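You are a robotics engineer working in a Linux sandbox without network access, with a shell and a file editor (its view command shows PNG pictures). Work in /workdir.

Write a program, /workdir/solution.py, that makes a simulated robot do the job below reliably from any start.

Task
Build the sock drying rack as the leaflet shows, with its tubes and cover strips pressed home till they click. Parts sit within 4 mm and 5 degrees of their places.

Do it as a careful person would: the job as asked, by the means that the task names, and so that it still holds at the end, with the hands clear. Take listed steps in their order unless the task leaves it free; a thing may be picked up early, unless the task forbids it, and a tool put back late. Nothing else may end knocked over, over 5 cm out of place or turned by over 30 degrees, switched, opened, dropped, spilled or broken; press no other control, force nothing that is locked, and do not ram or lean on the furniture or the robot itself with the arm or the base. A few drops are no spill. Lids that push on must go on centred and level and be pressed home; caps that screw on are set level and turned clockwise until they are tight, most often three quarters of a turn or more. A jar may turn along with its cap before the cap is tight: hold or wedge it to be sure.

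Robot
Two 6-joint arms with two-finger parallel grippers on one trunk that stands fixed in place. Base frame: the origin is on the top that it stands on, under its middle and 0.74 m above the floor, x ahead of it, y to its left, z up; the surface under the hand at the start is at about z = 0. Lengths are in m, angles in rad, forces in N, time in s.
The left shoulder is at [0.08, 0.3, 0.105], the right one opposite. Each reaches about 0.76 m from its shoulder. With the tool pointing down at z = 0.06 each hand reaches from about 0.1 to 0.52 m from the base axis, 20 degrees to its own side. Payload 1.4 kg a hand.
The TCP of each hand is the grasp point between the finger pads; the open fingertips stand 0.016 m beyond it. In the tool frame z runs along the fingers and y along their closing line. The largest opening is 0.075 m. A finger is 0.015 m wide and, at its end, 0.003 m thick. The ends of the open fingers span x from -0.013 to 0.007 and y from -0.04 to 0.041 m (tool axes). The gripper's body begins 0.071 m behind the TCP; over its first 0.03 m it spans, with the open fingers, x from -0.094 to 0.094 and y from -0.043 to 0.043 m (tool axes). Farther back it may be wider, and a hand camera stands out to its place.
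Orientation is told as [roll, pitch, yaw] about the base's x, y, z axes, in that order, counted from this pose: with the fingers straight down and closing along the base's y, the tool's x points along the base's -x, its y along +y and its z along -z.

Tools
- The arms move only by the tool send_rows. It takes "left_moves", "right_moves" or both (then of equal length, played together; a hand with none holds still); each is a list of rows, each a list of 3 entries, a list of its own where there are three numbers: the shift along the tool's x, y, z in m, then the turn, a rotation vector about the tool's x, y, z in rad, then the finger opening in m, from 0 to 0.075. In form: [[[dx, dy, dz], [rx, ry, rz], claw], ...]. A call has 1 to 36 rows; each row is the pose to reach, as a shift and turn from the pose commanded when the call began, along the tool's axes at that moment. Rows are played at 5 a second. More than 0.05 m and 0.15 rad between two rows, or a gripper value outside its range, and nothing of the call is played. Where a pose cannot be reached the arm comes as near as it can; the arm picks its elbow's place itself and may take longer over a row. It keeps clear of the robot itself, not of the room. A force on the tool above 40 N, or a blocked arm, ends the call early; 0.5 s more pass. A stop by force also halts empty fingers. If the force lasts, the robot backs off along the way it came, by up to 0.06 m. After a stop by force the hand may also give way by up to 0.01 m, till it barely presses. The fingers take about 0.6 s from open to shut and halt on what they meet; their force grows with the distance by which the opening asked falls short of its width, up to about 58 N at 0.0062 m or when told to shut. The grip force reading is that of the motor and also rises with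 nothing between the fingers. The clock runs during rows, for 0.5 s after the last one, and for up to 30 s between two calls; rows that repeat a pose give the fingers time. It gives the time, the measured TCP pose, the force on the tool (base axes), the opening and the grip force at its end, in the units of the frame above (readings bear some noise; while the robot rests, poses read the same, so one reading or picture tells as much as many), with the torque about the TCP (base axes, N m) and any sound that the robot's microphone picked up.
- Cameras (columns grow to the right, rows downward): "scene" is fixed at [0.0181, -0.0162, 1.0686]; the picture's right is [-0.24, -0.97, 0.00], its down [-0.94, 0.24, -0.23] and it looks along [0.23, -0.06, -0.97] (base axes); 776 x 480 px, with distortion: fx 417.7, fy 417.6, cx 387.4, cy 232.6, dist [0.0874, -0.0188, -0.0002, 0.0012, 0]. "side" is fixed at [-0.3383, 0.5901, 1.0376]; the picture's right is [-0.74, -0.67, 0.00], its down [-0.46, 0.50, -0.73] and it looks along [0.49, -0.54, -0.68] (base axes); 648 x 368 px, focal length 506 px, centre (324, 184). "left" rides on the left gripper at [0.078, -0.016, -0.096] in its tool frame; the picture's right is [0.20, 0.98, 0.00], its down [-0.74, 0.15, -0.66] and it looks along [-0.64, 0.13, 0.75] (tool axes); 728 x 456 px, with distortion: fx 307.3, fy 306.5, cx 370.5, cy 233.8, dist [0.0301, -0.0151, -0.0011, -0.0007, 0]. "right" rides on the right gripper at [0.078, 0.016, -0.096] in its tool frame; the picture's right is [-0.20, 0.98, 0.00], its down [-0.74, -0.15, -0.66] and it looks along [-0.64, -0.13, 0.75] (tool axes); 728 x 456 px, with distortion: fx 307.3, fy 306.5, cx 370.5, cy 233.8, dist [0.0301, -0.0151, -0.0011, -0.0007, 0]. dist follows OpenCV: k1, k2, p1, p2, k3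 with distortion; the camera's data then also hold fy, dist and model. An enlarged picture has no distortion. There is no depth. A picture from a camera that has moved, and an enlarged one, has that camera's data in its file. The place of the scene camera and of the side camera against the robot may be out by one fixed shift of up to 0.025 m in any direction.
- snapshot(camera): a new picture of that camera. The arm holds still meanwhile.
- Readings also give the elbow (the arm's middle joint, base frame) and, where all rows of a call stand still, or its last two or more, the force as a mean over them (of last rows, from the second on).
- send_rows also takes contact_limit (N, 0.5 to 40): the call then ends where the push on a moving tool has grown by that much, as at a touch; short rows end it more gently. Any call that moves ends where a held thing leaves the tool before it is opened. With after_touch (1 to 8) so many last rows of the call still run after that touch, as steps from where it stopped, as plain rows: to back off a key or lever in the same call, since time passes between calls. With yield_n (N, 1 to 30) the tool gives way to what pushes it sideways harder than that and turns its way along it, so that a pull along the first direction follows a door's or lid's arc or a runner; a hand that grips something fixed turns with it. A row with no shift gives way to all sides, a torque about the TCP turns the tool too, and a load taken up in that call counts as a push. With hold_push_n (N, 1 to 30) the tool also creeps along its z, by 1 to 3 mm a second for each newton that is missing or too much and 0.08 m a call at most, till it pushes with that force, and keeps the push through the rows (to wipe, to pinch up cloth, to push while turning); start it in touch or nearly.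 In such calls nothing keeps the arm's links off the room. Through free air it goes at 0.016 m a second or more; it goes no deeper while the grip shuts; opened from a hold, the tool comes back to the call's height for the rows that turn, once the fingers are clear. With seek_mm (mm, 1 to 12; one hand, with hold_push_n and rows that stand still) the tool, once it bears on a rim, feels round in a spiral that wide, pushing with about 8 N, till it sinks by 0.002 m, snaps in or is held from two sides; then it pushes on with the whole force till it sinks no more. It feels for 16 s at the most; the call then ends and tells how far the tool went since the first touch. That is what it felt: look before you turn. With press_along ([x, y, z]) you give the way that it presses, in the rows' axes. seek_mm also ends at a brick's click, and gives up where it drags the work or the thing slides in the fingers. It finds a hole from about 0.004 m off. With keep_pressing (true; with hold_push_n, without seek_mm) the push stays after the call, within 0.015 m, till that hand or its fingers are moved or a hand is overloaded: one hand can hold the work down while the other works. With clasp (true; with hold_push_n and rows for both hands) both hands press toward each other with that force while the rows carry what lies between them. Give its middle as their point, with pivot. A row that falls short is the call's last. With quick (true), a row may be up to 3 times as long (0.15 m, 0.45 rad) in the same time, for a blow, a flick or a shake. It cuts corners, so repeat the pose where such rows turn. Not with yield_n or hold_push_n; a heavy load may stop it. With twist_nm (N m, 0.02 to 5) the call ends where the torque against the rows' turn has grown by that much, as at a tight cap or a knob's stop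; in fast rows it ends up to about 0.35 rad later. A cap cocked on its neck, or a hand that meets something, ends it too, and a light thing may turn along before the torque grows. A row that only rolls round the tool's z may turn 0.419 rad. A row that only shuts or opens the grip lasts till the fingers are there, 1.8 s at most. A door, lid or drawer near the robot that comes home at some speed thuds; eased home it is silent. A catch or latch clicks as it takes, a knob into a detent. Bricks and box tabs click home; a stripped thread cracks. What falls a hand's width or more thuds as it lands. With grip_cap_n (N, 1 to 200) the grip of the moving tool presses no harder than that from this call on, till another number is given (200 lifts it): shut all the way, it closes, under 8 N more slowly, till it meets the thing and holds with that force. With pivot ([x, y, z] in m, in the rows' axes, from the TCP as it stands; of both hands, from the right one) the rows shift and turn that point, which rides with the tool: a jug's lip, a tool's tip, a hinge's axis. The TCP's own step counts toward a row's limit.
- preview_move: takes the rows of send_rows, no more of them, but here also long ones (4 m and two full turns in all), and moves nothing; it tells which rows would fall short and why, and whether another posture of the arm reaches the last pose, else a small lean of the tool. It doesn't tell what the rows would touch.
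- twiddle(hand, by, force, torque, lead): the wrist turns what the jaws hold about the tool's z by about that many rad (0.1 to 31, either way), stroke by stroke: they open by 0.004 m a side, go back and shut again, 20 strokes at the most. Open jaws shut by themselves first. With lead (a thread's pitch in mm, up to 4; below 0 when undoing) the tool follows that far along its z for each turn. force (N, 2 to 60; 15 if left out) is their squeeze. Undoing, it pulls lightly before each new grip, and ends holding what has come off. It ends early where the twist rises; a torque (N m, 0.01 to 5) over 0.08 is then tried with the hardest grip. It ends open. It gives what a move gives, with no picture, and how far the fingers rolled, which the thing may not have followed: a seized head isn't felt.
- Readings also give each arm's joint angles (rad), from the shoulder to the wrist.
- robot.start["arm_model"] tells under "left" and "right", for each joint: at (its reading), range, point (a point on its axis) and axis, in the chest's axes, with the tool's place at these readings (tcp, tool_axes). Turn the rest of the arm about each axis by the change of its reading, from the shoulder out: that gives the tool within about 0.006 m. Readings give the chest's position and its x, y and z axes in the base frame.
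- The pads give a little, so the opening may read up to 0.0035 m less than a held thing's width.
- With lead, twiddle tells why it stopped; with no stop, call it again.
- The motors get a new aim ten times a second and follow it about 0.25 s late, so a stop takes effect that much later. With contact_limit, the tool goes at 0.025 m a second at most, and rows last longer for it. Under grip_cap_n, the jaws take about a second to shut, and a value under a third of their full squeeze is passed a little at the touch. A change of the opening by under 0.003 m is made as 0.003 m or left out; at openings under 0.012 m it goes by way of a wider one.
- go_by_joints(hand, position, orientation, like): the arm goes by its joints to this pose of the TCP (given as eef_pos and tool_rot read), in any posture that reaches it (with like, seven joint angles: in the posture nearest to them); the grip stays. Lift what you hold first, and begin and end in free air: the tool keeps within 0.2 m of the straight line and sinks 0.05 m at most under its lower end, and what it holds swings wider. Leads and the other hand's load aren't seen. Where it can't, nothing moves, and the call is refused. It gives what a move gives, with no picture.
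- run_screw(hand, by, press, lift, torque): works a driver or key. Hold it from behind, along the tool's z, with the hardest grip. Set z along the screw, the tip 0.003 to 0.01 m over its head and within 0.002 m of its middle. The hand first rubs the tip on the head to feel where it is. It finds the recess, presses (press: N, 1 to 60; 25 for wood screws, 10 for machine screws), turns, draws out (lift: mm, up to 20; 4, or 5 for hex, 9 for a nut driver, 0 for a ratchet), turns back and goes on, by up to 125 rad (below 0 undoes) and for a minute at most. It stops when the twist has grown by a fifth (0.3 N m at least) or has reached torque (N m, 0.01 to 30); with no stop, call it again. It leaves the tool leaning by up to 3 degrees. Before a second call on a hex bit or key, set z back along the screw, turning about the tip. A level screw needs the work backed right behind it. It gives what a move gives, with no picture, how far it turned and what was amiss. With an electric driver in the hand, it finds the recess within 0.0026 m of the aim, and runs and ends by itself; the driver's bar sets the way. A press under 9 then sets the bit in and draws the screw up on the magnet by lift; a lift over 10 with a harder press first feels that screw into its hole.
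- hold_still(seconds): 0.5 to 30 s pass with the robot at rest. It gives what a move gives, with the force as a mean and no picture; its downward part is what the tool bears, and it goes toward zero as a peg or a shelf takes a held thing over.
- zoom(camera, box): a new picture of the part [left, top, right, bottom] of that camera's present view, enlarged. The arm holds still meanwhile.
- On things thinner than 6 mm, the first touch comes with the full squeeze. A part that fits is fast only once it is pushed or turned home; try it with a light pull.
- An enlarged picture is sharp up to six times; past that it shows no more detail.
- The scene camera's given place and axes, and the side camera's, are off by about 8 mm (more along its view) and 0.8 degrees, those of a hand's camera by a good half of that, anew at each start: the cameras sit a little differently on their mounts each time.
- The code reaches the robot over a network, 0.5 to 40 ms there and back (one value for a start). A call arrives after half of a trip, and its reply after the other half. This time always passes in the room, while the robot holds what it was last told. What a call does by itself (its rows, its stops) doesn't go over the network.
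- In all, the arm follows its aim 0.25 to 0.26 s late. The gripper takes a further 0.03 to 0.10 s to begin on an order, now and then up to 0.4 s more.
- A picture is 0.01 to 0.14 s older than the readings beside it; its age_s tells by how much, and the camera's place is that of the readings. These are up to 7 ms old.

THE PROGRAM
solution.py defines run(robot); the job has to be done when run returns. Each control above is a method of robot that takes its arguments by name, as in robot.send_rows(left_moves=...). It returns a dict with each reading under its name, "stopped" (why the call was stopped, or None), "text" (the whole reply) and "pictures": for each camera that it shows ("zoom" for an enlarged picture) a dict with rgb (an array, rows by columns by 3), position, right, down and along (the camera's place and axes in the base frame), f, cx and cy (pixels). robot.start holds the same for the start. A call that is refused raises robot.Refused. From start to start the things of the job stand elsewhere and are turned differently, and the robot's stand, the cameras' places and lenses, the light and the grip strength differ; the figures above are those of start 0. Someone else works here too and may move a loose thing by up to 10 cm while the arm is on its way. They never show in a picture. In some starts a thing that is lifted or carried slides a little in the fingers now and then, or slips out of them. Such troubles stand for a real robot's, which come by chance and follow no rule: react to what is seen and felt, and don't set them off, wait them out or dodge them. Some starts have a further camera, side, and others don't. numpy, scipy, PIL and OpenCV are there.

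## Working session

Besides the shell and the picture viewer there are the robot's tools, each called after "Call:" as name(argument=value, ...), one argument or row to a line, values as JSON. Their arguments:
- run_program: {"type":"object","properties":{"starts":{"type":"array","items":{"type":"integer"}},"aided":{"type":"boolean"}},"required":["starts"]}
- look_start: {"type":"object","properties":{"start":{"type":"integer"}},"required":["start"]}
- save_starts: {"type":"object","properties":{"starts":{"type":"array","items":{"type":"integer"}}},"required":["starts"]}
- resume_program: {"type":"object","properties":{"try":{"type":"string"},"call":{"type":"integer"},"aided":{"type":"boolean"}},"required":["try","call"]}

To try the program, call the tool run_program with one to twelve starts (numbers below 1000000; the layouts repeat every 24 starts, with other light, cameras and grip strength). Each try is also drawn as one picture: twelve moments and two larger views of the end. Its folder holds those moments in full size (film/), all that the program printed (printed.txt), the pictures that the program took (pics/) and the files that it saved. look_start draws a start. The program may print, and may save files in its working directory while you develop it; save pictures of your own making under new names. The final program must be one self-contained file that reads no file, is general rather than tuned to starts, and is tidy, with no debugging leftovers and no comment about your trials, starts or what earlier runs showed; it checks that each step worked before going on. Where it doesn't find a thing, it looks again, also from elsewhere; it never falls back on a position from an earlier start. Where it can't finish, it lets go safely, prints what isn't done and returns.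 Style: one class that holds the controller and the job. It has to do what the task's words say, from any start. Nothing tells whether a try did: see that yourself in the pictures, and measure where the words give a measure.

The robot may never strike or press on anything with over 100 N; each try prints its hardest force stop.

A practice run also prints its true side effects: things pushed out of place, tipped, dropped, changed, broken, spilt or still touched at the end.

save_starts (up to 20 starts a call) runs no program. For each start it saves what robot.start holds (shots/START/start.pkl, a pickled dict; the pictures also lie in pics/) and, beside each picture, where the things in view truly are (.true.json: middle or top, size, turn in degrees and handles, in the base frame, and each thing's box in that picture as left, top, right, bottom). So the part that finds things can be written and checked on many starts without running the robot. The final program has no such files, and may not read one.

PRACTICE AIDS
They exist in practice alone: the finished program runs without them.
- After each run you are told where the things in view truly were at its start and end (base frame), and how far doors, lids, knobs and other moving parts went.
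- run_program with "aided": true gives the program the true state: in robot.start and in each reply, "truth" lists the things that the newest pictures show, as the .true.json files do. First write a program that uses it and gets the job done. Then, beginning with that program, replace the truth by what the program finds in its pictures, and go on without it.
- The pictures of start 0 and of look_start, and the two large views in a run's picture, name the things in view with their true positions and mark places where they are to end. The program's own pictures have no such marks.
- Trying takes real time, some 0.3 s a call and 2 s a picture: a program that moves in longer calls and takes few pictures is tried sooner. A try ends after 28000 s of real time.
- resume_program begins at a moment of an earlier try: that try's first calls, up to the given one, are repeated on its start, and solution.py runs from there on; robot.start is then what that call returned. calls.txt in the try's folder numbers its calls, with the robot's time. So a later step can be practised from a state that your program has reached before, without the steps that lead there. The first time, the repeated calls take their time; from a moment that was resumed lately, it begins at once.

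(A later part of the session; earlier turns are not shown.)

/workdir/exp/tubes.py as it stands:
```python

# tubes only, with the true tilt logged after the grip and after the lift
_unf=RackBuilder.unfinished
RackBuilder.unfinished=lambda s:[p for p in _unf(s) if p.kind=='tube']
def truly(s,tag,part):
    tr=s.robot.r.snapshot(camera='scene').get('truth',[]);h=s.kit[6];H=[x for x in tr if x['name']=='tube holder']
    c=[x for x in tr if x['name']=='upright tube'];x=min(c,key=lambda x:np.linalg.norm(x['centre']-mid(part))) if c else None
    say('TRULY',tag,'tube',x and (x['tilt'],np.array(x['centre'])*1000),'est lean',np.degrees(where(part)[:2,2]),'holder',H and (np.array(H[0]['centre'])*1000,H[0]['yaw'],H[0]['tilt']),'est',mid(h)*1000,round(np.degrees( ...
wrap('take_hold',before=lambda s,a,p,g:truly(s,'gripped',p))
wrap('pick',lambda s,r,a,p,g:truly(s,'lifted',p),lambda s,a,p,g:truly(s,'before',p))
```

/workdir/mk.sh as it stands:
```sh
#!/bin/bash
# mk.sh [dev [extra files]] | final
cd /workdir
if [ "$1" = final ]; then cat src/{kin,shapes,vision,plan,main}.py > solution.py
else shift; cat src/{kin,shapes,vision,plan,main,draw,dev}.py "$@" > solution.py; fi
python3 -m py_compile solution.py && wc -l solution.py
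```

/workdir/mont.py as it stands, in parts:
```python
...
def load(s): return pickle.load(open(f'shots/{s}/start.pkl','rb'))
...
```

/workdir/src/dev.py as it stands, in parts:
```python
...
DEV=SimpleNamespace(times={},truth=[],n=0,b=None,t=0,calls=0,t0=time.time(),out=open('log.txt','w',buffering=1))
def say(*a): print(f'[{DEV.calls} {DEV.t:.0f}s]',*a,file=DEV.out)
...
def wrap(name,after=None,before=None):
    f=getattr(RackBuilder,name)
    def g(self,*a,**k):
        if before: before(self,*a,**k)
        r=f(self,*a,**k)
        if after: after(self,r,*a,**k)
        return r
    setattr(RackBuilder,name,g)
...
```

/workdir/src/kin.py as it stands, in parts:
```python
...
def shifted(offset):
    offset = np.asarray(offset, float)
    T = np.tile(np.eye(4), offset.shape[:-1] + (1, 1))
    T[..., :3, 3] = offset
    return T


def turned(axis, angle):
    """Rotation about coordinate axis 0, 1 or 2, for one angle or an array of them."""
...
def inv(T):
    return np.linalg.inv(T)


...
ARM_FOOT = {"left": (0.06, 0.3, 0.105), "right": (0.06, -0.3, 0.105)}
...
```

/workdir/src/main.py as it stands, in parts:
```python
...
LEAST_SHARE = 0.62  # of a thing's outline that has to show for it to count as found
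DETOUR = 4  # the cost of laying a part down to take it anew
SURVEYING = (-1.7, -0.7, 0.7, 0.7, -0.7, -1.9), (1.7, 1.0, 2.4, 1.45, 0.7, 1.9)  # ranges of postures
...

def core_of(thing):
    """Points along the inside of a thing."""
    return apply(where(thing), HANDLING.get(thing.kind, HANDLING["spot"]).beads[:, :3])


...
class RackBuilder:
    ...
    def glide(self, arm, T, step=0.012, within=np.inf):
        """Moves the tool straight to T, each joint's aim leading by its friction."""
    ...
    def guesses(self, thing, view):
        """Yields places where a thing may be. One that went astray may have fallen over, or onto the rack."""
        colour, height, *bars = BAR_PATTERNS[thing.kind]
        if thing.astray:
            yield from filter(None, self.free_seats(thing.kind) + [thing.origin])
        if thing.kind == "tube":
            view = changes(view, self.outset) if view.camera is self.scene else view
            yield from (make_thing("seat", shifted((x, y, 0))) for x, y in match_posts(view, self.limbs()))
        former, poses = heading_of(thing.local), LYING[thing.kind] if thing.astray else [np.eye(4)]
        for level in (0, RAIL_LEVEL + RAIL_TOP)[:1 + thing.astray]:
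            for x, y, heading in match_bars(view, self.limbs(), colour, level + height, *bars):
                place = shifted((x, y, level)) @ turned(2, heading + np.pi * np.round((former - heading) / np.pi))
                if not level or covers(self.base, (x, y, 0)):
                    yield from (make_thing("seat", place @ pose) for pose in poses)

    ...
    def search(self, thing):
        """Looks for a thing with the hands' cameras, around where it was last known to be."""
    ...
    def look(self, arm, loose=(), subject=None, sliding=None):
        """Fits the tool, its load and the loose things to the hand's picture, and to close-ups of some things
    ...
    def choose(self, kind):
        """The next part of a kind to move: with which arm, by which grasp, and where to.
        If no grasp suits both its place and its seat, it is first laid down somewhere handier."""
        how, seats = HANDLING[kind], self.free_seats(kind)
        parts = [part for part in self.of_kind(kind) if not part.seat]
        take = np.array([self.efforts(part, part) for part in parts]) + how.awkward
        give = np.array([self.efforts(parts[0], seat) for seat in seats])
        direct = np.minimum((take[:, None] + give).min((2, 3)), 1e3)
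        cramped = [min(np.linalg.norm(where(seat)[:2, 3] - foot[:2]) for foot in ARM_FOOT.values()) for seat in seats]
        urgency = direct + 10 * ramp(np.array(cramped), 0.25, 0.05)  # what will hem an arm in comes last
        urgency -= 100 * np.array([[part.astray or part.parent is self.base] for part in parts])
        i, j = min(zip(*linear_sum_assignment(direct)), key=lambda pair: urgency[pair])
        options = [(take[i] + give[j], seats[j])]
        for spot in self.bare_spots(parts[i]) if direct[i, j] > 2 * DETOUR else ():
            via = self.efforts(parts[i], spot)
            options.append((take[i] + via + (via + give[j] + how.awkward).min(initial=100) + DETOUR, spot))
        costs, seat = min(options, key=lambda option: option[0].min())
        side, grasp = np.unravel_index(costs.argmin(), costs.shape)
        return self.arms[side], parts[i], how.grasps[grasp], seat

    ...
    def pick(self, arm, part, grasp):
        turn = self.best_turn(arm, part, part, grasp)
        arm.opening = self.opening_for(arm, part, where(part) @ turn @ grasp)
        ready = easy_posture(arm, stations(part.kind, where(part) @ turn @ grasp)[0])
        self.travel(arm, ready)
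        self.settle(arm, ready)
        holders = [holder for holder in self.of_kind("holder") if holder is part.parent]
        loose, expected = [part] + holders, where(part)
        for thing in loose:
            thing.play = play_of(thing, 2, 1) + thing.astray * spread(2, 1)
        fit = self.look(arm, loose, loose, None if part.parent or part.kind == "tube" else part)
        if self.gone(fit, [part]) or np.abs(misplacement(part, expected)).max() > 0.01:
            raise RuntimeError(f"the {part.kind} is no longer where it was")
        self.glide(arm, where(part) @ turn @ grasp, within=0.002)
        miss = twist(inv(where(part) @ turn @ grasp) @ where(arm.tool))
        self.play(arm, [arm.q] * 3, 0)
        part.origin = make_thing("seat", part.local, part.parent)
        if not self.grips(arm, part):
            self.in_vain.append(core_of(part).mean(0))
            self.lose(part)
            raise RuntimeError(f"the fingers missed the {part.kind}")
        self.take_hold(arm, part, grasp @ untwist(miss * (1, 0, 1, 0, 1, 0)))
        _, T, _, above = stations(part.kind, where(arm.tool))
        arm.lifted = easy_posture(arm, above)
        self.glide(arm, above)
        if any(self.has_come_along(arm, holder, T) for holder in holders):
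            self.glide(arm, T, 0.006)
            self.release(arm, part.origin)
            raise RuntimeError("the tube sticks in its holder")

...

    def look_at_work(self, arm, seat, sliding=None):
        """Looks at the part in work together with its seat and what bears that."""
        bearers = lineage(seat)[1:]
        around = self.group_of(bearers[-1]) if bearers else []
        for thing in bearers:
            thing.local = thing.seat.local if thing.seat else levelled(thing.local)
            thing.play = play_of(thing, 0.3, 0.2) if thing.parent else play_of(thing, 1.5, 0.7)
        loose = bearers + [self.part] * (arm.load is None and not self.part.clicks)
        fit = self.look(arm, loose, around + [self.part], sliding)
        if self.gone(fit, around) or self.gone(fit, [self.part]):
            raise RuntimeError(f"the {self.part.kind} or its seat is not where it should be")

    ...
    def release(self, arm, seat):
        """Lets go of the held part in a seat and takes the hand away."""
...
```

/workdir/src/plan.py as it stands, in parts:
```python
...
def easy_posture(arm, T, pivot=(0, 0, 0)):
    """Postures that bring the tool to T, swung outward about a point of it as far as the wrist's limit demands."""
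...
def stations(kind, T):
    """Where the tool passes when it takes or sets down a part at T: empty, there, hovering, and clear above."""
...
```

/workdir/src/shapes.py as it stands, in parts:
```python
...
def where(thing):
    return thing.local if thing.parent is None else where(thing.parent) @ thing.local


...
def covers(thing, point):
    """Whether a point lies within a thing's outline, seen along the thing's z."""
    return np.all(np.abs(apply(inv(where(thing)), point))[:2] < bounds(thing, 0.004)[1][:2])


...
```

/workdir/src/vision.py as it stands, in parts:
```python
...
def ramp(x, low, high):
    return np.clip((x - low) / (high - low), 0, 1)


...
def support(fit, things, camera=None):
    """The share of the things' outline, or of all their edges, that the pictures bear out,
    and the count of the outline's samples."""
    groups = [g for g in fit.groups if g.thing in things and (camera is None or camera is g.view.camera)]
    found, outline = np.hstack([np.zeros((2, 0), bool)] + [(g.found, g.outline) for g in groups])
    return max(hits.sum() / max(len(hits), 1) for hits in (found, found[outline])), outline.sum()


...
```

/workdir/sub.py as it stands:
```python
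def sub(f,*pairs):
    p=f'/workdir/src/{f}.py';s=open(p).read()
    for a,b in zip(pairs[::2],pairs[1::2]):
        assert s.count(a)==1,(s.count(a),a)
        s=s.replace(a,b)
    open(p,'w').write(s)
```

Call:
run_program(
  starts=[2060,5,10,13],
  aided=true,
)

```text
start 2060: the program ran to its end; ended at 1090 s after 806 calls; force stops 0; side effects: socks holder tipped; picture: runs/047_start2060/film.png
truly, at the start (base frame, m): rack base middle [0.202, 0.007, 0.017], turned 98.0 degrees; notched rail middle [0.323, -0.392, 0.024], turned -176.0 degrees; notched rail middle [0.399, -0.282, 0.024], turned -1.0 degrees; drying rod middle [0.279, 0.324, 0.023], turned -63.0 degrees; drying rod middle [0.309, 0.34, 0.023], turned -63.0 degrees; drying rod middle [0.339, 0.355, 0.023], turned -63.0 degrees; drying rod middle [0.37, 0.371, 0.023], turned -63.0 degrees; drying rod middle [0.4, 0.386, 0.023], turned -63.0 degrees; drying rod middle [0.43, 0.401, 0.023], turned -63.0 degrees; upright tube middle [0.475, -0.223, 0.085], turned -88.0 degrees; upright tube middle [0.477, -0.283, 0.085], turned -88.0 degrees; upright tube middle [0.479, -0.343, 0.085], turned -85.0 degrees; upright tube middle [0.482, -0.402, 0.085], turned -88.0 degrees; cover strip middle [0.154, -0.315, 0.005], turned 173.0 degrees; cover strip middle [0.258, -0.283, 0.005], turned -7.0 degrees; tube holder middle [0.479, -0.312, 0.016], turned -88.0 degrees
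truly, at the end (base frame, m): rack base middle [0.201, 0.009, 0.017], turned 97.0 degrees; notched rail middle [0.323, -0.392, 0.024], turned -176.0 degrees; notched rail middle [0.393, -0.278, 0.024], turned 1.0 degrees; drying rod middle [0.279, 0.324, 0.023], turned -63.0 degrees; drying rod middle [0.309, 0.34, 0.023], turned -63.0 degrees; drying rod middle [0.339, 0.355, 0.023], turned -63.0 degrees; drying rod middle [0.37, 0.371, 0.023], turned -63.0 degrees; drying rod middle [0.4, 0.386, 0.023], turned -63.0 degrees; drying rod middle [0.43, 0.401, 0.023], turned -63.0 degrees; upright tube middle [0.517, -0.188, 0.02], turned -88.0 degrees; upright tube middle [0.517, -0.252, 0.02], turned -94.0 degrees; upright tube middle [0.511, -0.307, 0.022], turned -87.0 degrees; upright tube middle [0.291, -0.093, 0.086], turned -42.0 degrees; cover strip middle [0.154, -0.315, 0.005], turned 173.0 degrees; cover strip middle [0.258, -0.283, 0.005], turned -7.0 degrees
the tube does not go in
the tube does not go in
the tube is no longer where it was
the fingers missed the tube
the fingers missed the tube
the fingers missed the tube
the fingers missed the tube
the fingers missed the tube
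the fingers missed the tube
the fingers missed the tube
the fingers missed the tube
the fingers missed the tube
the fingers missed the tube
Not done: tube, tube, tube
real 1857 cpu 194 {'send_rows': (240, 1112), 'snapshotscene': (27, 21), 'zoomscene': (384, 394), 'snapshotleft': (8, 8), 'snapshotright': (68, 56), 'zoomleft': (46, 31), 'hold_still': (2, 5), 'go_by_joints': (15, 11)}

start 5: the program ran to its end; ended at 410 s after 312 calls; force stops 0; side effects: socks holder tipped; picture: runs/047_start5/film.png
truly, at the start (base frame, m): rack base middle [0.28, -0.192, 0.017], turned -102.0 degrees; notched rail middle [0.446, -0.163, 0.024], turned 0.0 degrees; notched rail middle [0.355, -0.505, 0.024], turned -180.0 degrees; drying rod middle [0.213, 0.182, 0.023], turned -110.0 degrees; drying rod middle [0.245, 0.171, 0.023], turned -110.0 degrees; drying rod middle [0.277, 0.16, 0.023], turned -110.0 degrees; drying rod middle [0.31, 0.148, 0.023], turned -110.0 degrees; drying rod middle [0.342, 0.137, 0.023], turned -110.0 degrees; drying rod middle [0.374, 0.126, 0.023], turned -110.0 degrees; upright tube middle [0.488, -0.384, 0.085], turned -95.0 degrees; upright tube middle [0.483, -0.444, 0.085], turned -95.0 degrees; upright tube middle [0.478, -0.504, 0.085], turned -95.0 degrees; upright tube middle [0.473, -0.563, 0.085], turned -95.0 degrees; cover strip middle [0.133, -0.495, 0.005], turned -167.0 degrees; cover strip middle [0.254, -0.474, 0.005], turned -4.0 degrees; rod rest middle [0.294, 0.154, 0.013], turned -110.0 degrees
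truly, at the end (base frame, m): rack base middle [0.281, -0.192, 0.017], turned -102.0 degrees; notched rail middle [0.446, -0.163, 0.024], turned 0.0 degrees; notched rail middle [0.355, -0.505, 0.024], turned -180.0 degrees; drying rod middle [0.211, 0.188, 0.023], turned -111.0 degrees; drying rod middle [0.243, 0.176, 0.023], turned -111.0 degrees; drying rod middle [0.275, 0.164, 0.023], turned -111.0 degrees; drying rod middle [0.316, 0.135, 0.029], turned -124.0 degrees; drying rod middle [0.334, 0.127, 0.023], turned -110.0 degrees; drying rod middle [0.371, 0.126, 0.023], turned -111.0 degrees; upright tube middle [0.184, -0.056, 0.042], turned -41.0 degrees; upright tube middle [0.223, -0.097, 0.038], turned -44.0 degrees; upright tube middle [0.262, -0.142, 0.03], turned -48.0 degrees; upright tube middle [0.333, -0.317, 0.086], turned -56.0 degrees; cover strip middle [0.133, -0.495, 0.005], turned -167.0 degrees; cover strip middle [0.254, -0.474, 0.005], turned -4.0 degrees
the tube does not go in
the place is out of reach
the place is out of reach
the place is out of reach
the place is out of reach
the place is out of reach
the place is out of reach
the place is out of reach
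the place is out of reach
Not done: tube, tube, tube
real 901 cpu 69 {'send_rows': (90, 606), 'snapshotscene': (14, 12), 'zoomscene': (123, 130), 'snapshotleft': (8, 6), 'snapshotright': (36, 31), 'zoomleft': (25, 17), 'hold_still': (1, 4), 'go_by_joints': (2, 4)}

start 10: the program ran to its end; ended at 489 s after 461 calls; force stops 2, the hardest at 40 N; side effects: none; picture: runs/047_start10/film.png
truly, at the start (base frame, m): rack base middle [0.243, -0.343, 0.017], turned -91.0 degrees; notched rail middle [0.055, -0.646, 0.024], turned -8.0 degrees; notched rail middle [0.276, -0.751, 0.024], turned -177.0 degrees; drying rod middle [0.221, 0.005, 0.023], turned -95.0 degrees; drying rod middle [0.254, 0.002, 0.023], turned -95.0 degrees; drying rod middle [0.288, -0.001, 0.023], turned -95.0 degrees; drying rod middle [0.322, -0.004, 0.023], turned -95.0 degrees; drying rod middle [0.356, -0.007, 0.023], turned -95.0 degrees; drying rod middle [0.39, -0.01, 0.023], turned -95.0 degrees; upright tube middle [0.408, -0.585, 0.085], turned -67.0 degrees; upright tube middle [0.431, -0.64, 0.085], turned -67.0 degrees; upright tube middle [0.455, -0.695, 0.085], turned -67.0 degrees; upright tube middle [0.478, -0.751, 0.085], turned -67.0 degrees; cover strip middle [0.123, -0.619, 0.005], turned -7.0 degrees; cover strip middle [0.223, -0.615, 0.005], turned 5.0 degrees; small hanger middle [0.397, 0.375, 0.005], turned -90.0 degrees
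truly, at the end (base frame, m): rack base middle [0.244, -0.335, 0.017], turned -90.0 degrees; notched rail middle [0.055, -0.646, 0.024], turned -8.0 degrees; notched rail middle [0.276, -0.751, 0.024], turned -177.0 degrees; drying rod middle [0.221, 0.005, 0.023], turned -95.0 degrees; drying rod middle [0.254, 0.002, 0.023], turned -95.0 degrees; drying rod middle [0.288, -0.001, 0.023], turned -95.0 degrees; drying rod middle [0.322, -0.004, 0.023], turned -95.0 degrees; drying rod middle [0.356, -0.007, 0.023], turned -95.0 degrees; drying rod middle [0.39, -0.01, 0.023], turned -95.0 degrees; upright tube middle [0.468, -0.465, 0.085], turned -78.0 degrees; upright tube middle [0.469, -0.525, 0.085], turned -78.0 degrees; upright tube middle [0.32, -0.223, 0.086], turned -99.0 degrees; upright tube middle [0.471, -0.646, 0.085], turned -98.0 degrees; cover strip middle [0.125, -0.619, 0.005], turned -8.0 degrees; cover strip middle [0.223, -0.615, 0.005], turned 5.0 degrees
the tube sticks in its holder
stopped in row 2 (right hand): the force on the tool passed its limit at 40 N (the readings are from after the stop); the commanded pose is now the measured one
the fingers missed the tube
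the fingers missed the tube
the fingers missed the tube
the fingers missed the tube
the fingers missed the tube
stopped in row 2 (right hand): the force on the tool passed its limit at 40 N (the readings are from after the stop); the commanded pose is now the measured one
Not done: tube, tube, tube
real 734 cpu 105 {'send_rows': (128, 344), 'snapshotscene': (19, 15), 'zoomscene': (249, 208), 'snapshotleft': (8, 7), 'snapshotright': (25, 21), 'zoomleft': (4, 2), 'go_by_joints': (12, 8)}

start 13: the program ran to its end; ended at 648 s after 340 calls; force stops 0; side effects: none; picture: runs/047_start13/film.png
truly, at the start (base frame, m): rack base middle [0.309, 0.238, 0.017], turned 6.0 degrees; notched rail middle [0.326, -0.129, 0.024], turned 1.0 degrees; notched rail middle [0.112, -0.01, 0.024], turned -173.0 degrees; drying rod middle [0.257, 0.573, 0.023], turned -106.0 degrees; drying rod middle [0.29, 0.564, 0.023], turned -106.0 degrees; drying rod middle [0.323, 0.554, 0.023], turned -106.0 degrees; drying rod middle [0.356, 0.545, 0.023], turned -106.0 degrees; drying rod middle [0.388, 0.536, 0.023], turned -106.0 degrees; drying rod middle [0.421, 0.527, 0.023], turned -106.0 degrees; upright tube middle [0.467, 0.033, 0.085], turned -89.0 degrees; upright tube middle [0.468, -0.027, 0.085], turned -89.0 degrees; upright tube middle [0.469, -0.087, 0.085], turned -89.0 degrees; upright tube middle [0.471, -0.147, 0.085], turned -89.0 degrees; cover strip middle [0.193, -0.076, 0.005], turned -8.0 degrees; cover strip middle [0.626, -0.063, 0.005], turned -177.0 degrees; rod rest middle [0.34, 0.55, 0.013], turned -106.0 degrees
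truly, at the end (base frame, m): rack base middle [0.309, 0.239, 0.017], turned 6.0 degrees; notched rail middle [0.326, -0.129, 0.024], turned 1.0 degrees; notched rail middle [0.112, -0.01, 0.024], turned -173.0 degrees; drying rod middle [0.257, 0.573, 0.023], turned -106.0 degrees; drying rod middle [0.29, 0.564, 0.023], turned -106.0 degrees; drying rod middle [0.323, 0.554, 0.023], turned -106.0 degrees; drying rod middle [0.356, 0.545, 0.023], turned -106.0 degrees; drying rod middle [0.388, 0.536, 0.023], turned -106.0 degrees; drying rod middle [0.421, 0.527, 0.023], turned -106.0 degrees; upright tube middle [0.429, 0.175, 0.086], turned -87.0 degrees; upright tube middle [0.413, 0.326, 0.086], turned -128.0 degrees; upright tube middle [0.206, 0.151, 0.086], turned 31.0 degrees; upright tube middle [0.19, 0.302, 0.086], turned -8.0 degrees; cover strip middle [0.193, -0.076, 0.005], turned -8.0 degrees; cover strip middle [0.626, -0.063, 0.005], turned -177.0 degrees
the tube sticks in its holder
the tube is no longer where it was
the tube is no longer where it was
the tube is no longer where it was
the tube is no longer where it was
real 880 cpu 46 {'send_rows': (174, 680), 'snapshotscene': (12, 12), 'zoomscene': (52, 43), 'snapshotleft': (21, 18), 'snapshotright': (28, 26), 'zoomright': (9, 6), 'zoomleft': (8, 6), 'go_by_joints': (8, 9)}
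```

```bash
cd /workdir; for s in 2060 5 10 13; do echo == $s; grep -h "TRULY gr\|TRULY ch\|TRULY rel\|!! ALONG\|!! TROUBLE" runs/047_start$s/log.txt | sed 's/array//g' | cut -c1-180 | head -14; done
```

```text
== 2060
[74 152s] TRULY gripped tube (4, ([ 484., -407.,   85.])) est lean [-5.4 -5.4] holder (([ 479., -313.,   17.]), -88.0, 0) est [ 485.6 -292.1   16. ] -87.7
[79 154s] !! ALONG False
[79 154s] TRULY checked tube (6, ([ 472., -411.,  126.])) est lean [ 0.1 -4.9] holder (([ 481., -319.,   53.]), -100.0, 10) est [ 485.6 -292.1   16. ] -87.7
[176 312s] !! TROUBLE RuntimeError: the tube does not go in IN ['assemble', 'advance', 'place']
[406 561s] !! TROUBLE RuntimeError: the tube does not go in IN ['assemble', 'advance', 'place']
[443 632s] TRULY released tube (0, ([291., -93.,  86.])) est lean [0. 0.] holder (([ 440., -279.,   31.]), -90.0, 93) est [ 485.6 -292.1   16. ] -87.7
[455 670s] !! TROUBLE RuntimeError: the tube is no longer where it was IN ['assemble', 'advance', 'pick']
[470 704s] !! TROUBLE RuntimeError: the fingers missed the tube IN ['assemble', 'advance', 'pick']
[507 748s] !! TROUBLE RuntimeError: the fingers missed the tube IN ['assemble', 'advance', 'pick']
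[544 792s] !! TROUBLE RuntimeError: the fingers missed the tube IN ['assemble', 'advance', 'pick']
[581 836s] !! TROUBLE RuntimeError: the fingers missed the tube IN ['assemble', 'advance', 'pick']
[615 878s] !! TROUBLE RuntimeError: the fingers missed the tube IN ['assemble', 'advance', 'pick']
[649 916s] !! TROUBLE RuntimeError: the fingers missed the tube IN ['assemble', 'advance', 'pick']
[683 958s] !! TROUBLE RuntimeError: the fingers missed the tube IN ['assemble', 'advance', 'pick']
== 5
[64 137s] TRULY gripped tube (4, ([ 474., -570.,   86.])) est lean [-5.4 -5.4] holder (([ 480., -476.,   17.]), -95.0, 1) est [ 482.  -487.5   16. ] 85.8
[69 140s] !! ALONG False
[69 140s] TRULY checked tube (5, ([ 466., -573.,  135.])) est lean [-3. -3.] holder (([ 488., -483.,   62.]), -108.0, 9) est [ 482.  -487.5   16. ] 85.8
[166 296s] !! TROUBLE RuntimeError: the tube does not go in IN ['assemble', 'advance', 'place']
[259 377s] TRULY released tube (0, ([ 333., -317.,   86.])) est lean [-0.  0.] holder (([295., -70.,  48.]), -46.0, 98) est [ 800.6 -846.5   16. ] 141.5
[285 397s] !! TROUBLE RuntimeError: the place is out of reach IN ['assemble', 'advance', 'pick', 'best_turn']
[287 397s] !! TROUBLE RuntimeError: the place is out of reach IN ['assemble', 'advance', 'pick', 'best_turn']
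[289 397s] !! TROUBLE RuntimeError: the place is out of reach IN ['assemble', 'advance', 'pick', 'best_turn']
[291 397s] !! TROUBLE RuntimeError: the place is out of reach IN ['assemble', 'advance', 'pick', 'best_turn']
[293 397s] !! TROUBLE RuntimeError: the place is out of reach IN ['assemble', 'advance', 'pick', 'best_turn']
[295 397s] !! TROUBLE RuntimeError: the place is out of reach IN ['assemble', 'advance', 'pick', 'best_turn']
[297 397s] !! TROUBLE RuntimeError: the place is out of reach IN ['assemble', 'advance', 'pick', 'best_turn']
[299 397s] !! TROUBLE RuntimeError: the place is out of reach IN ['assemble', 'advance', 'pick', 'best_turn']
== 10
[63 125s] TRULY gripped tube (5, ([ 456., -702.,   85.])) est lean [-5.4 -5.4] holder (([ 444., -669.,   16.]), -67.0, 0) est [ 443.7 -682.2   16. ] -66.8
[68 127s] !! ALONG False
[68 127s] TRULY checked tube (8, ([ 451., -702.,  122.])) est lean [-2.3 -5.4] holder (([ 433., -667.,   54.]), -62.0, 4) est [ 443.7 -682.2   16. ] -66.8
[95 178s] TRULY released tube (0, ([ 321., -232.,   86.])) est lean [-0.  0.] holder [] est [ 443.7 -682.2   16. ] -66.8
[113 219s] TRULY gripped tube (6, ([ 479., -656.,   86.])) est lean [-5.4 -5.4] holder (([ 482., -561.,   16.]), -89.0, 1) est [ 482.9 -574.4   16. ] -88.0
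[118 221s] !! ALONG True
[118 221s] TRULY checked tube (5, ([ 472., -653.,  137.])) est lean [-1.9 -5.7] holder (([ 474., -558.,   68.]), -89.0, 1) est [ 482.9 -574.4   16. ] -88.0
[122 228s] TRULY released tube (0, ([ 471., -646.,   85.])) est lean [-5.4 -5.4] holder (([ 470., -555.,   16.]), -89.0, 0) est [ 482.9 -574.4   16. ] -88.0
[122 228s] !! TROUBLE RuntimeError: the tube sticks in its holder IN ['assemble', 'advance', 'pick']
[238 301s] !! TROUBLE RuntimeError: stopped in row 2 (right hand): the force on the tool passed its limit at 40 N (the readings are from after the stop); the commanded pose is now 
[256 333s] !! TROUBLE RuntimeError: the fingers missed the tube IN ['assemble', 'advance', 'pick']
[292 361s] !! TROUBLE RuntimeError: the fingers missed the tube IN ['assemble', 'advance', 'pick']
[329 390s] !! TROUBLE RuntimeError: the fingers missed the tube IN ['assemble', 'advance', 'pick']
[364 416s] !! TROUBLE RuntimeError: the fingers missed the tube IN ['assemble', 'advance', 'pick']
== 13
[68 151s] TRULY gripped tube (6, ([462.,  29.,  85.])) est lean [-5.4 -5.4] holder (([469., -57.,  16.]), -89.0, 0) est [469.2 -53.4  16. ] -88.8
[71 153s] !! ALONG False
[71 153s] TRULY checked tube (6, ([461.,  28., 154.])) est lean [-5.1 -4.3] holder (([468., -56.,  16.]), -88.0, 0) est [468.1 -52.7  16. ] -88.3
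[101 201s] TRULY released tube (0, ([429., 175.,  86.])) est lean [-0.  0.] holder [] est [468.1 -52.7  16. ] -88.3
[117 244s] TRULY gripped tube (4, ([466., -32.,  87.])) est lean [-5.4 -5.4] holder (([469., -58.,  17.]), -89.0, 1) est [468.1 -52.7  16. ] -88.3
[120 246s] !! ALONG False
[120 246s] TRULY checked tube (5, ([465., -32., 155.])) est lean [-5.6 -3.5] holder (([468., -57.,  16.]), -88.0, 0) est [468.7 -54.1  16. ] -88.4
[146 293s] TRULY released tube (0, ([413., 326.,  86.])) est lean [0. 0.] holder [] est [468.7 -54.1  16. ] -88.4
[162 335s] TRULY gripped tube (5, ([469., -93.,  87.])) est lean [-5.4 -5.4] holder (([469., -58.,  18.]), -89.0, 1) est [468.6 -54.1  16. ] -88.4
[165 337s] !! ALONG False
[165 337s] TRULY checked tube (5, ([468., -94., 140.])) est lean [-2.2 -4. ] holder (([459., -62.,  16.]), -84.0, 0) est [464.9 -57.9  16. ] -87.9
[192 385s] TRULY released tube (0, ([206., 151.,  86.])) est lean [0. 0.] holder [] est [464.9 -57.9  16. ] -87.9
[207 430s] TRULY gripped tube (5, ([ 467., -158.,   86.])) est lean [-5.4 -5.4] holder (([460., -62.,  20.]), -85.0, 2) est [459.3 -58.2  16. ] -84.3
[212 432s] !! ALONG True
```

```bash
cd /workdir; python3 - <<'P'
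import re,glob
for f in sorted(glob.glob('runs/04[567]_start*/log.txt')):
    L=open(f).read().split('\n')
    for i,l in enumerate(L):
        if 'TRULY gripped' in l:
            pre=[x for x in L[max(0,i-14):i] if ' fit ' in x][-1:]
            post=[x for x in L[i:i+16] if ' fit ' in x][:1]
            tr=[x for x in L[i:i+22] if 'TRULY ch' in x or 'TRULY li' in x][:1]
            h=lambda x:re.findall(r'(\w+):[^|]*?holder (\S+)',x[0]) if x else None
            z=re.search(r'holder \(array\(\[[^,]*,[^,]*,([^\]]*)',tr[0]) if tr else None
            if h(pre): print(f[5:18],h(pre),'->',h(post),'z',z and z[1])
P
```

```text
045_start1028 [('right', '1.00/51'), ('scene', '0.94/72')] -> [('right', '1.00/25'), ('scene', '0.87/67')] z    16.
045_start1028 [('right', '1.00/80'), ('scene', '0.94/76')] -> [('right', '1.00/42'), ('scene', '0.91/77')] z    16.
045_start1028 [('right', '1.00/89'), ('scene', '0.90/102')] -> [('right', '0.96/77'), ('scene', '0.93/102')] z    16.
045_start1028 [('right', '0.79/33'), ('scene', '0.93/73')] -> [('right', '1.00/20'), ('scene', '0.92/67')] z    16.
045_start2060 [('right', '0.98/82'), ('scene', '0.70/90')] -> [('right', '0.95/48'), ('scene', '0.66/90')] z    16.
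045_start2060 [('right', '0.91/47'), ('scene', '0.86/71')] -> [('right', '0.92/26'), ('scene', '0.86/79')] z    16.
045_start2060 [('right', '0.99/81'), ('scene', '0.81/82')] -> [('right', '0.95/43'), ('scene', '0.84/92')] z    16.
045_start2060 [('right', '0.90/63'), ('scene', '0.79/98')] -> [('right', '0.82/65'), ('scene', '0.81/102')] z    16.
045_start2612 [('right', '0.95/86'), ('scene', '0.82/90')] -> [('right', '1.00/40'), ('scene', '0.83/92')] z    16.
045_start2612 [('right', '0.69/55'), ('scene', '0.82/95')] -> [('right', '0.80/56'), ('scene', '0.89/96')] z    16.
045_start2612 [('right', '0.89/95'), ('scene', '0.89/87')] -> [('right', '1.00/44'), ('scene', '0.88/88')] z    16.
045_start2612 [('right', '0.79/48'), ('scene', '0.90/102')] -> [('right', '0.92/39'), ('scene', '0.88/103')] z    16.
045_start2708 [('right', '1.00/80'), ('scene', '0.72/73')] -> [('right', '1.00/44'), ('scene', '0.63/86')] z    16.
045_start2708 [('right', '1.00/66'), ('scene', '0.73/78')] -> [('right', '1.00/40'), ('scene', '0.66/83')] z    16.
045_start2708 [('right', '1.00/45'), ('scene', '0.83/95')] -> [('right', '0.94/35'), ('scene', '0.74/98')] z    16.
045_start2708 [('right', '0.97/35'), ('scene', '0.86/102')] -> [('right', '1.00/22'), ('scene', '0.81/106')] z    16.
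046_start10/l [('right', '0.96/38'), ('scene', '0.65/60')] -> [('right', '1.00/1'), ('scene', '0.62/45')] z    16.
046_start10/l [('right', '1.00/26'), ('scene', '0.69/23')] -> [('scene', '0.67/20')] z    16.
046_start10/l [('right', '0.92/61'), ('scene', '0.63/21')] -> [('right', '1.00/32'), ('scene', '0.80/16')] z    16.
046_start10/l [('right', '0.93/87'), ('scene', '0.27/69')] -> [('right', '0.94/81'), ('scene', '0.37/60')] z    16.
046_start1028 [('right', '1.00/93'), ('scene', '0.90/96')] -> [('right', '1.00/58'), ('scene', '0.92/95')] z    16.
046_start1028 [('right', '0.70/60'), ('scene', '0.93/97')] -> [('right', '0.87/46'), ('scene', '0.91/79')] z    16.
046_start1028 [('right', '0.97/114'), ('scene', '0.88/48')] -> [('right', '0.97/58'), ('scene', '0.85/48')] z    16.
046_start1028 [('right', '0.80/51'), ('scene', '0.89/80')] -> [('right', '0.76/37'), ('scene', '0.93/73')] z    16.
046_start2060 [('right', '1.00/83'), ('scene', '0.71/90')] -> [('right', '1.00/44'), ('scene', '0.69/90')] z    16.
046_start2060 [('right', '1.00/70'), ('scene', '0.76/85')] -> [('right', '1.00/39'), ('scene', '0.78/94')] z    16.
046_start2060 [('right', '0.84/111'), ('scene', '0.85/85')] -> [('right', '0.93/45'), ('scene', '0.85/86')] z    16.
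046_start2060 [('right', '0.68/47'), ('scene', '0.84/100')] -> [('right', '0.78/32'), ('scene', '0.86/103')] z    16.
046_start5/lo [('right', '1.00/42'), ('scene', '0.78/74')] -> [('right', '1.00/24'), ('scene', '0.77/76')] z    16.
046_start5/lo [('right', '1.00/53'), ('scene', '0.80/57')] -> [('right', '1.00/36'), ('scene', '0.80/58')] z    16.
046_start5/lo [('right', '1.00/68'), ('scene', '0.87/62')] -> [('right', '1.00/42'), ('scene', '0.92/62')] z    16.
046_start5/lo [('right', '0.96/119'), ('scene', '0.80/72')] -> [('right', '0.97/85'), ('scene', '0.83/71')] z    16.
047_start10/l [('right', '1.00/35'), ('scene', '0.62/61')] -> [('right', '0.00/19'), ('scene', '0.11/57')] z    54.
047_start10/l [('right', '1.00/30'), ('scene', '0.55/43')] -> [('right', '0.00/13'), ('scene', '0.32/54')] z    68.
047_start13/l [('left', '0.77/76'), ('scene', '0.78/73')] -> [('left', '0.79/41'), ('scene', '0.82/56')] z   16.
047_start13/l [('left', '1.00/52'), ('scene', '0.91/47')] -> [('left', '1.00/28'), ('scene', '0.93/48')] z   16.
047_start13/l [('right', '1.00/58'), ('scene', '0.93/68')] -> [('right', '0.57/26'), ('scene', '0.22/81')] z   16.
047_start13/l [('right', '1.00/28'), ('scene', '0.87/77')] -> [('right', '0.00/9'), ('scene', '0.01/95')] z   52.
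047_start13/l [('scene', '0.06/86')] -> [('scene', '0.08/91')] z   16.
047_start2060 [('right', '0.88/42'), ('scene', '0.87/72')] -> [('right', '0.11/39'), ('scene', '0.12/74')] z    53.
047_start5/lo [('right', '0.98/43'), ('scene', '0.78/74')] -> [('right', '0.00/33'), ('scene', '0.04/79')] z    62.
```

```bash
cd /workdir; grep -n "ARM_FOOT =" src/kin.py; python3 - <<'P'
import json,glob,numpy as np
best={}
for f in glob.glob('shots/*/pics/*.true.json')+glob.glob('shots/*/*.true.json'):
    d=json.load(open(f));d=d if isinstance(d,list) else d.get('things',d)
    for t in d:
        if 'centre' not in t: continue
        x,y,_=t['centre'];r=min(np.hypot(x-.035,y-s*.3) for s in(-1,1))
        if r>best.get(t['name'],(0,))[0]: best[t['name']]=(round(r,3),f.split('/')[1],x,y)
for k,v in best.items(): print(k,v)
P
```

```text
92:ARM_FOOT = {"left": (0.06, 0.3, 0.105), "right": (0.06, -0.3, 0.105)}
rack base (np.float64(0.474), '3065', 0.405, -0.004)
notched rail (np.float64(0.599), '1019', 0.405, -0.771)
drying rod (np.float64(0.458), '1042', 0.39, -0.01)
upright tube (np.float64(0.632), '1042', 0.478, -0.751)
cover strip (np.float64(0.637), '3013', 0.626, -0.063)
tube holder (np.float64(0.47), '104', 0.494, -0.198)
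rod rest (np.float64(0.394), '1045', 0.34, 0.55)
small hanger (np.float64(0.469), '96', 0.447, 0.525)
leaflet (np.float64(0.633), '3001', 0.66, 0.201)
```

```bash
cd /workdir; cat > /tmp/e.py <<'P'
from sub import sub
s=open('src/main.py').read()
a=s.index("        _, T, _, above = stations(part.kind, where(arm.tool))\n        arm.lifted")
b=s.index("    def look_at_work")
sub('main',s[a:b],
'''        self.lift(arm, [holder for holder in holders if support(fit, [holder])[0] > LEAST_SHARE])

    def lift(self, arm, holders):
        """Lifts the gripped part clear. If that takes its holder from its place, both are set back down."""
        _, T, _, above = stations(arm.load.kind, where(arm.tool))
        arm.lifted = easy_posture(arm, above)
        self.glide(arm, above)
        for holder in holders:
            share, count = support(self.look(arm, [holder], [holder]), [holder])
            if count > 20 and share < 0.4:
                self.glide(arm, T, 0.006)
                if (where(arm.tool) - T)[2, 3] < 0.012:
                    self.release(arm, arm.load.origin)
                    raise RuntimeError("the tube sticks in its holder")
                self.glide(arm, above)

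''',
'''                if not level or covers(self.base, (x, y, 0)):
''',
'''                if remoteness((x, y)) < REACH and (not level or covers(self.base, (x, y, 0))):
''',
'''        cramped = [min(np.linalg.norm(where(seat)[:2, 3] - foot[:2]) for foot in ARM_FOOT.values()) for seat in seats]
        urgency = direct + 10 * ramp(np.array(cramped), 0.25, 0.05)  # what will hem an arm in comes last
''',
'''        cramped = ramp(np.array([remoteness(where(seat)[:2, 3]) for seat in seats]), 0.25, 0.05)
        urgency = direct + 10 * cramped  # what will hem an arm in comes last
''',
'''def core_of(thing):
''',
'''def remoteness(spot):
    """How far a spot on the table is from the nearer arm's foot."""
    return min(np.linalg.norm(np.subtract(spot, foot[:2])) for foot in ARM_FOOT.values())


def core_of(thing):
''',
'''DETOUR = 4  #''','''REACH = 0.75  # m from an arm's foot, beyond which nothing can be taken
DETOUR = 4  #''')
P
PYTHONPATH=. python3 /tmp/e.py; grep -n "REACH" src/*.py
cat > exp/jam.py <<'P'

# grips the second tube askew at its first try
def askew(s,r,a,loose=(),*k,**kw):
    if len(loose)==2 and loose[1] is s.kit[6] and loose[0].failures==0 and not getattr(DEV,'jammed',0):
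        p=loose[0];T=where(p);DEV.true_local=p.local;p.local=inv(where(p.parent))@shifted(T[:3,3])@turned(0,.095)@turned(1,-.095)@shifted(-T[:3,3])@T
wrap('look',askew)
wrap('lift',before=lambda s,a,h:(setattr(a.load.origin,'local',shifted(a.load.origin.local[:3,3])),say('!! LIFT',len(h))))
wrap('release',lambda s,r,a,seat:(truly(s,'released',s.part),seat.parent is s.kit[6] and setattr(DEV,'jammed',1)))
P
./mk.sh dev exp/tubes.py exp/jam.py
```

```text
src/main.py:20:REACH = 0.75  # m from an arm's foot, beyond which nothing can be taken
src/main.py:274:                if remoteness((x, y)) < REACH and (not level or covers(self.base, (x, y, 0))):
src/plan.py:80:LEAST_OUTREACH = 0.045
src/plan.py:232:        taken = (headroom(aim) > 0) & (outreach(aim) > 0.7 * LEAST_OUTREACH) & (guard_clearance(arm, aim) > 0.008)
src/plan.py:245:    good = (room > 0.04) & (headroom(q).min(0) > 0.01) & (outreach(q).min(0) > LEAST_OUTREACH)
2126 solution.py
```

Call:
run_program(
  starts=[2060,5,10,13],
  aided=true,
)

```text
start 2060: the program ran to its end; ended at 413 s after 270 calls; force stops 0; side effects: none; picture: runs/048_start2060/film.png
truly, at the start (base frame, m): rack base middle [0.202, 0.007, 0.017], turned 98.0 degrees; notched rail middle [0.323, -0.392, 0.024], turned -176.0 degrees; notched rail middle [0.399, -0.282, 0.024], turned -1.0 degrees; drying rod middle [0.279, 0.324, 0.023], turned -63.0 degrees; drying rod middle [0.309, 0.34, 0.023], turned -63.0 degrees; drying rod middle [0.339, 0.355, 0.023], turned -63.0 degrees; drying rod middle [0.37, 0.371, 0.023], turned -63.0 degrees; drying rod middle [0.4, 0.386, 0.023], turned -63.0 degrees; drying rod middle [0.43, 0.401, 0.023], turned -63.0 degrees; upright tube middle [0.475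, -0.223, 0.085], turned -88.0 degrees; upright tube middle [0.477, -0.283, 0.085], turned -88.0 degrees; upright tube middle [0.479, -0.343, 0.085], turned -85.0 degrees; upright tube middle [0.482, -0.402, 0.085], turned -88.0 degrees; cover strip middle [0.154, -0.315, 0.005], turned 173.0 degrees; cover strip middle [0.258, -0.283, 0.005], turned -7.0 degrees; tube holder middle [0.479, -0.312, 0.016], turned -88.0 degrees
truly, at the end (base frame, m): rack base middle [0.202, 0.007, 0.017], turned 98.0 degrees; notched rail middle [0.323, -0.392, 0.024], turned -176.0 degrees; notched rail middle [0.399, -0.282, 0.024], turned -1.0 degrees; drying rod middle [0.279, 0.324, 0.023], turned -63.0 degrees; drying rod middle [0.309, 0.34, 0.023], turned -63.0 degrees; drying rod middle [0.339, 0.355, 0.023], turned -63.0 degrees; drying rod middle [0.37, 0.371, 0.023], turned -63.0 degrees; drying rod middle [0.4, 0.386, 0.023], turned -63.0 degrees; drying rod middle [0.43, 0.401, 0.023], turned -63.0 degrees; upright tube middle [0.292, -0.094, 0.086], turned -5.0 degrees; upright tube middle [0.142, -0.115, 0.086], turned -44.0 degrees; upright tube middle [0.474, -0.343, 0.085], turned -96.0 degrees; upright tube middle [0.466, -0.403, 0.085], turned -87.0 degrees; cover strip middle [0.154, -0.315, 0.005], turned 173.0 degrees; cover strip middle [0.258, -0.283, 0.005], turned -7.0 degrees
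the tube sticks in its holder
the fingers missed the tube
the place is out of reach
the place is out of reach
the place is out of reach
the place is out of reach
the place is out of reach
the place is out of reach
the place is out of reach
Not done: tube, tube
real 489 cpu 69 {'send_rows': (105, 285), 'snapshotscene': (15, 11), 'zoomscene': (92, 65), 'snapshotleft': (9, 7), 'snapshotright': (19, 13), 'go_by_joints': (4, 2), 'zoomleft': (7, 4)}

start 5: the program ran to its end; ended at 754 s after 475 calls; force stops 2, the hardest at 44 N; side effects: none; picture: runs/048_start5/film.png
truly, at the start (base frame, m): rack base middle [0.28, -0.192, 0.017], turned -102.0 degrees; notched rail middle [0.446, -0.163, 0.024], turned 0.0 degrees; notched rail middle [0.355, -0.505, 0.024], turned -180.0 degrees; drying rod middle [0.213, 0.182, 0.023], turned -110.0 degrees; drying rod middle [0.245, 0.171, 0.023], turned -110.0 degrees; drying rod middle [0.277, 0.16, 0.023], turned -110.0 degrees; drying rod middle [0.31, 0.148, 0.023], turned -110.0 degrees; drying rod middle [0.342, 0.137, 0.023], turned -110.0 degrees; drying rod middle [0.374, 0.126, 0.023], turned -110.0 degrees; upright tube middle [0.488, -0.384, 0.085], turned -95.0 degrees; upright tube middle [0.483, -0.444, 0.085], turned -95.0 degrees; upright tube middle [0.478, -0.504, 0.085], turned -95.0 degrees; upright tube middle [0.473, -0.563, 0.085], turned -95.0 degrees; cover strip middle [0.133, -0.495, 0.005], turned -167.0 degrees; cover strip middle [0.254, -0.474, 0.005], turned -4.0 degrees; rod rest middle [0.294, 0.154, 0.013], turned -110.0 degrees
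truly, at the end (base frame, m): rack base middle [0.281, -0.192, 0.017], turned -101.0 degrees; notched rail middle [0.446, -0.163, 0.024], turned 0.0 degrees; notched rail middle [0.355, -0.505, 0.024], turned -180.0 degrees; drying rod middle [0.213, 0.182, 0.023], turned -110.0 degrees; drying rod middle [0.245, 0.171, 0.023], turned -110.0 degrees; drying rod middle [0.277, 0.16, 0.023], turned -110.0 degrees; drying rod middle [0.31, 0.148, 0.023], turned -110.0 degrees; drying rod middle [0.342, 0.137, 0.023], turned -110.0 degrees; drying rod middle [0.374, 0.126, 0.023], turned -110.0 degrees; upright tube middle [0.184, -0.287, 0.087], turned -131.0 degrees; upright tube middle [0.333, -0.317, 0.086], turned -100.0 degrees; upright tube middle [0.228, -0.068, 0.086], turned -56.0 degrees; upright tube middle [0.377, -0.098, 0.086], turned -100.0 degrees; cover strip middle [0.133, -0.495, 0.005], turned -167.0 degrees; cover strip middle [0.254, -0.474, 0.005], turned -4.0 degrees
the tube sticks in its holder
the tube does not go in
the tube does not click
the fingers missed the tube
the fingers missed the tube
the place is out of reach
the place is out of reach
the place is out of reach
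Not done: tube
real 1023 cpu 88 {'send_rows': (217, 700), 'snapshotscene': (16, 13), 'zoomscene': (108, 93), 'snapshotleft': (8, 7), 'snapshotright': (54, 48), 'go_by_joints': (10, 10), 'zoomleft': (37, 28), 'hold_still': (1, 3)}

start 10: the program ran to its end; ended at 529 s after 453 calls; force stops 0; side effects: none; picture: runs/048_start10/film.png
truly, at the start (base frame, m): rack base middle [0.243, -0.343, 0.017], turned -91.0 degrees; notched rail middle [0.055, -0.646, 0.024], turned -8.0 degrees; notched rail middle [0.276, -0.751, 0.024], turned -177.0 degrees; drying rod middle [0.221, 0.005, 0.023], turned -95.0 degrees; drying rod middle [0.254, 0.002, 0.023], turned -95.0 degrees; drying rod middle [0.288, -0.001, 0.023], turned -95.0 degrees; drying rod middle [0.322, -0.004, 0.023], turned -95.0 degrees; drying rod middle [0.356, -0.007, 0.023], turned -95.0 degrees; drying rod middle [0.39, -0.01, 0.023], turned -95.0 degrees; upright tube middle [0.408, -0.585, 0.085], turned -67.0 degrees; upright tube middle [0.431, -0.64, 0.085], turned -67.0 degrees; upright tube middle [0.455, -0.695, 0.085], turned -67.0 degrees; upright tube middle [0.478, -0.751, 0.085], turned -67.0 degrees; cover strip middle [0.123, -0.619, 0.005], turned -7.0 degrees; cover strip middle [0.223, -0.615, 0.005], turned 5.0 degrees; small hanger middle [0.397, 0.375, 0.005], turned -90.0 degrees
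truly, at the end (base frame, m): rack base middle [0.243, -0.342, 0.017], turned -91.0 degrees; notched rail middle [0.055, -0.646, 0.024], turned -8.0 degrees; notched rail middle [0.276, -0.751, 0.024], turned -177.0 degrees; drying rod middle [0.221, 0.005, 0.023], turned -95.0 degrees; drying rod middle [0.254, 0.002, 0.023], turned -95.0 degrees; drying rod middle [0.288, -0.001, 0.023], turned -95.0 degrees; drying rod middle [0.322, -0.004, 0.023], turned -95.0 degrees; drying rod middle [0.356, -0.007, 0.023], turned -95.0 degrees; drying rod middle [0.39, -0.01, 0.023], turned -95.0 degrees; upright tube middle [0.392, -0.59, 0.085], turned -75.0 degrees; upright tube middle [0.42, -0.643, 0.085], turned -72.0 degrees; upright tube middle [0.32, -0.231, 0.086], turned -38.0 degrees; upright tube middle [0.317, -0.455, 0.086], turned -100.0 degrees; cover strip middle [0.123, -0.619, 0.005], turned -7.0 degrees; cover strip middle [0.223, -0.615, 0.005], turned 5.0 degrees
the tube sticks in its holder
the fingers missed the tube
the fingers missed the tube
the place is out of reach
the place is out of reach
the place is out of reach
the place is out of reach
the place is out of reach
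the place is out of reach
the place is out of reach
the place is out of reach
Not done: tube, tube
real 808 cpu 146 {'send_rows': (124, 389), 'snapshotscene': (20, 16), 'zoomscene': (229, 155), 'snapshotleft': (9, 7), 'snapshotright': (22, 17), 'go_by_joints': (5, 4), 'zoomleft': (23, 16)}

start 13: the program ran to its end; ended at 633 s after 311 calls; force stops 0; side effects: none; picture: runs/048_start13/film.png
truly, at the start (base frame, m): rack base middle [0.309, 0.238, 0.017], turned 6.0 degrees; notched rail middle [0.326, -0.129, 0.024], turned 1.0 degrees; notched rail middle [0.112, -0.01, 0.024], turned -173.0 degrees; drying rod middle [0.257, 0.573, 0.023], turned -106.0 degrees; drying rod middle [0.29, 0.564, 0.023], turned -106.0 degrees; drying rod middle [0.323, 0.554, 0.023], turned -106.0 degrees; drying rod middle [0.356, 0.545, 0.023], turned -106.0 degrees; drying rod middle [0.388, 0.536, 0.023], turned -106.0 degrees; drying rod middle [0.421, 0.527, 0.023], turned -106.0 degrees; upright tube middle [0.467, 0.033, 0.085], turned -89.0 degrees; upright tube middle [0.468, -0.027, 0.085], turned -89.0 degrees; upright tube middle [0.469, -0.087, 0.085], turned -89.0 degrees; upright tube middle [0.471, -0.147, 0.085], turned -89.0 degrees; cover strip middle [0.193, -0.076, 0.005], turned -8.0 degrees; cover strip middle [0.626, -0.063, 0.005], turned -177.0 degrees; rod rest middle [0.34, 0.55, 0.013], turned -106.0 degrees
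truly, at the end (base frame, m): rack base middle [0.309, 0.238, 0.017], turned 6.0 degrees; notched rail middle [0.326, -0.129, 0.024], turned 1.0 degrees; notched rail middle [0.112, -0.01, 0.024], turned -173.0 degrees; drying rod middle [0.257, 0.573, 0.023], turned -106.0 degrees; drying rod middle [0.29, 0.564, 0.023], turned -106.0 degrees; drying rod middle [0.323, 0.554, 0.023], turned -106.0 degrees; drying rod middle [0.356, 0.545, 0.023], turned -106.0 degrees; drying rod middle [0.388, 0.536, 0.023], turned -106.0 degrees; drying rod middle [0.421, 0.527, 0.023], turned -106.0 degrees; upright tube middle [0.429, 0.175, 0.086], turned -75.0 degrees; upright tube middle [0.413, 0.326, 0.086], turned -127.0 degrees; upright tube middle [0.206, 0.151, 0.086], turned 29.0 degrees; upright tube middle [0.46, -0.16, 0.085], turned -90.0 degrees; cover strip middle [0.193, -0.076, 0.005], turned -8.0 degrees; cover strip middle [0.626, -0.063, 0.005], turned -177.0 degrees
the tube sticks in its holder
the tube is no longer where it was
the tube is no longer where it was
the tube is no longer where it was
the tube is no longer where it was
the tube is no longer where it was
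the tube is no longer where it was
the tube is no longer where it was
Not done: tube
real 692 cpu 41 {'send_rows': (166, 532), 'snapshotscene': (13, 12), 'zoomscene': (47, 36), 'snapshotleft': (19, 14), 'snapshotright': (24, 18), 'zoomright': (7, 4), 'zoomleft': (5, 3), 'go_by_joints': (8, 6)}
```

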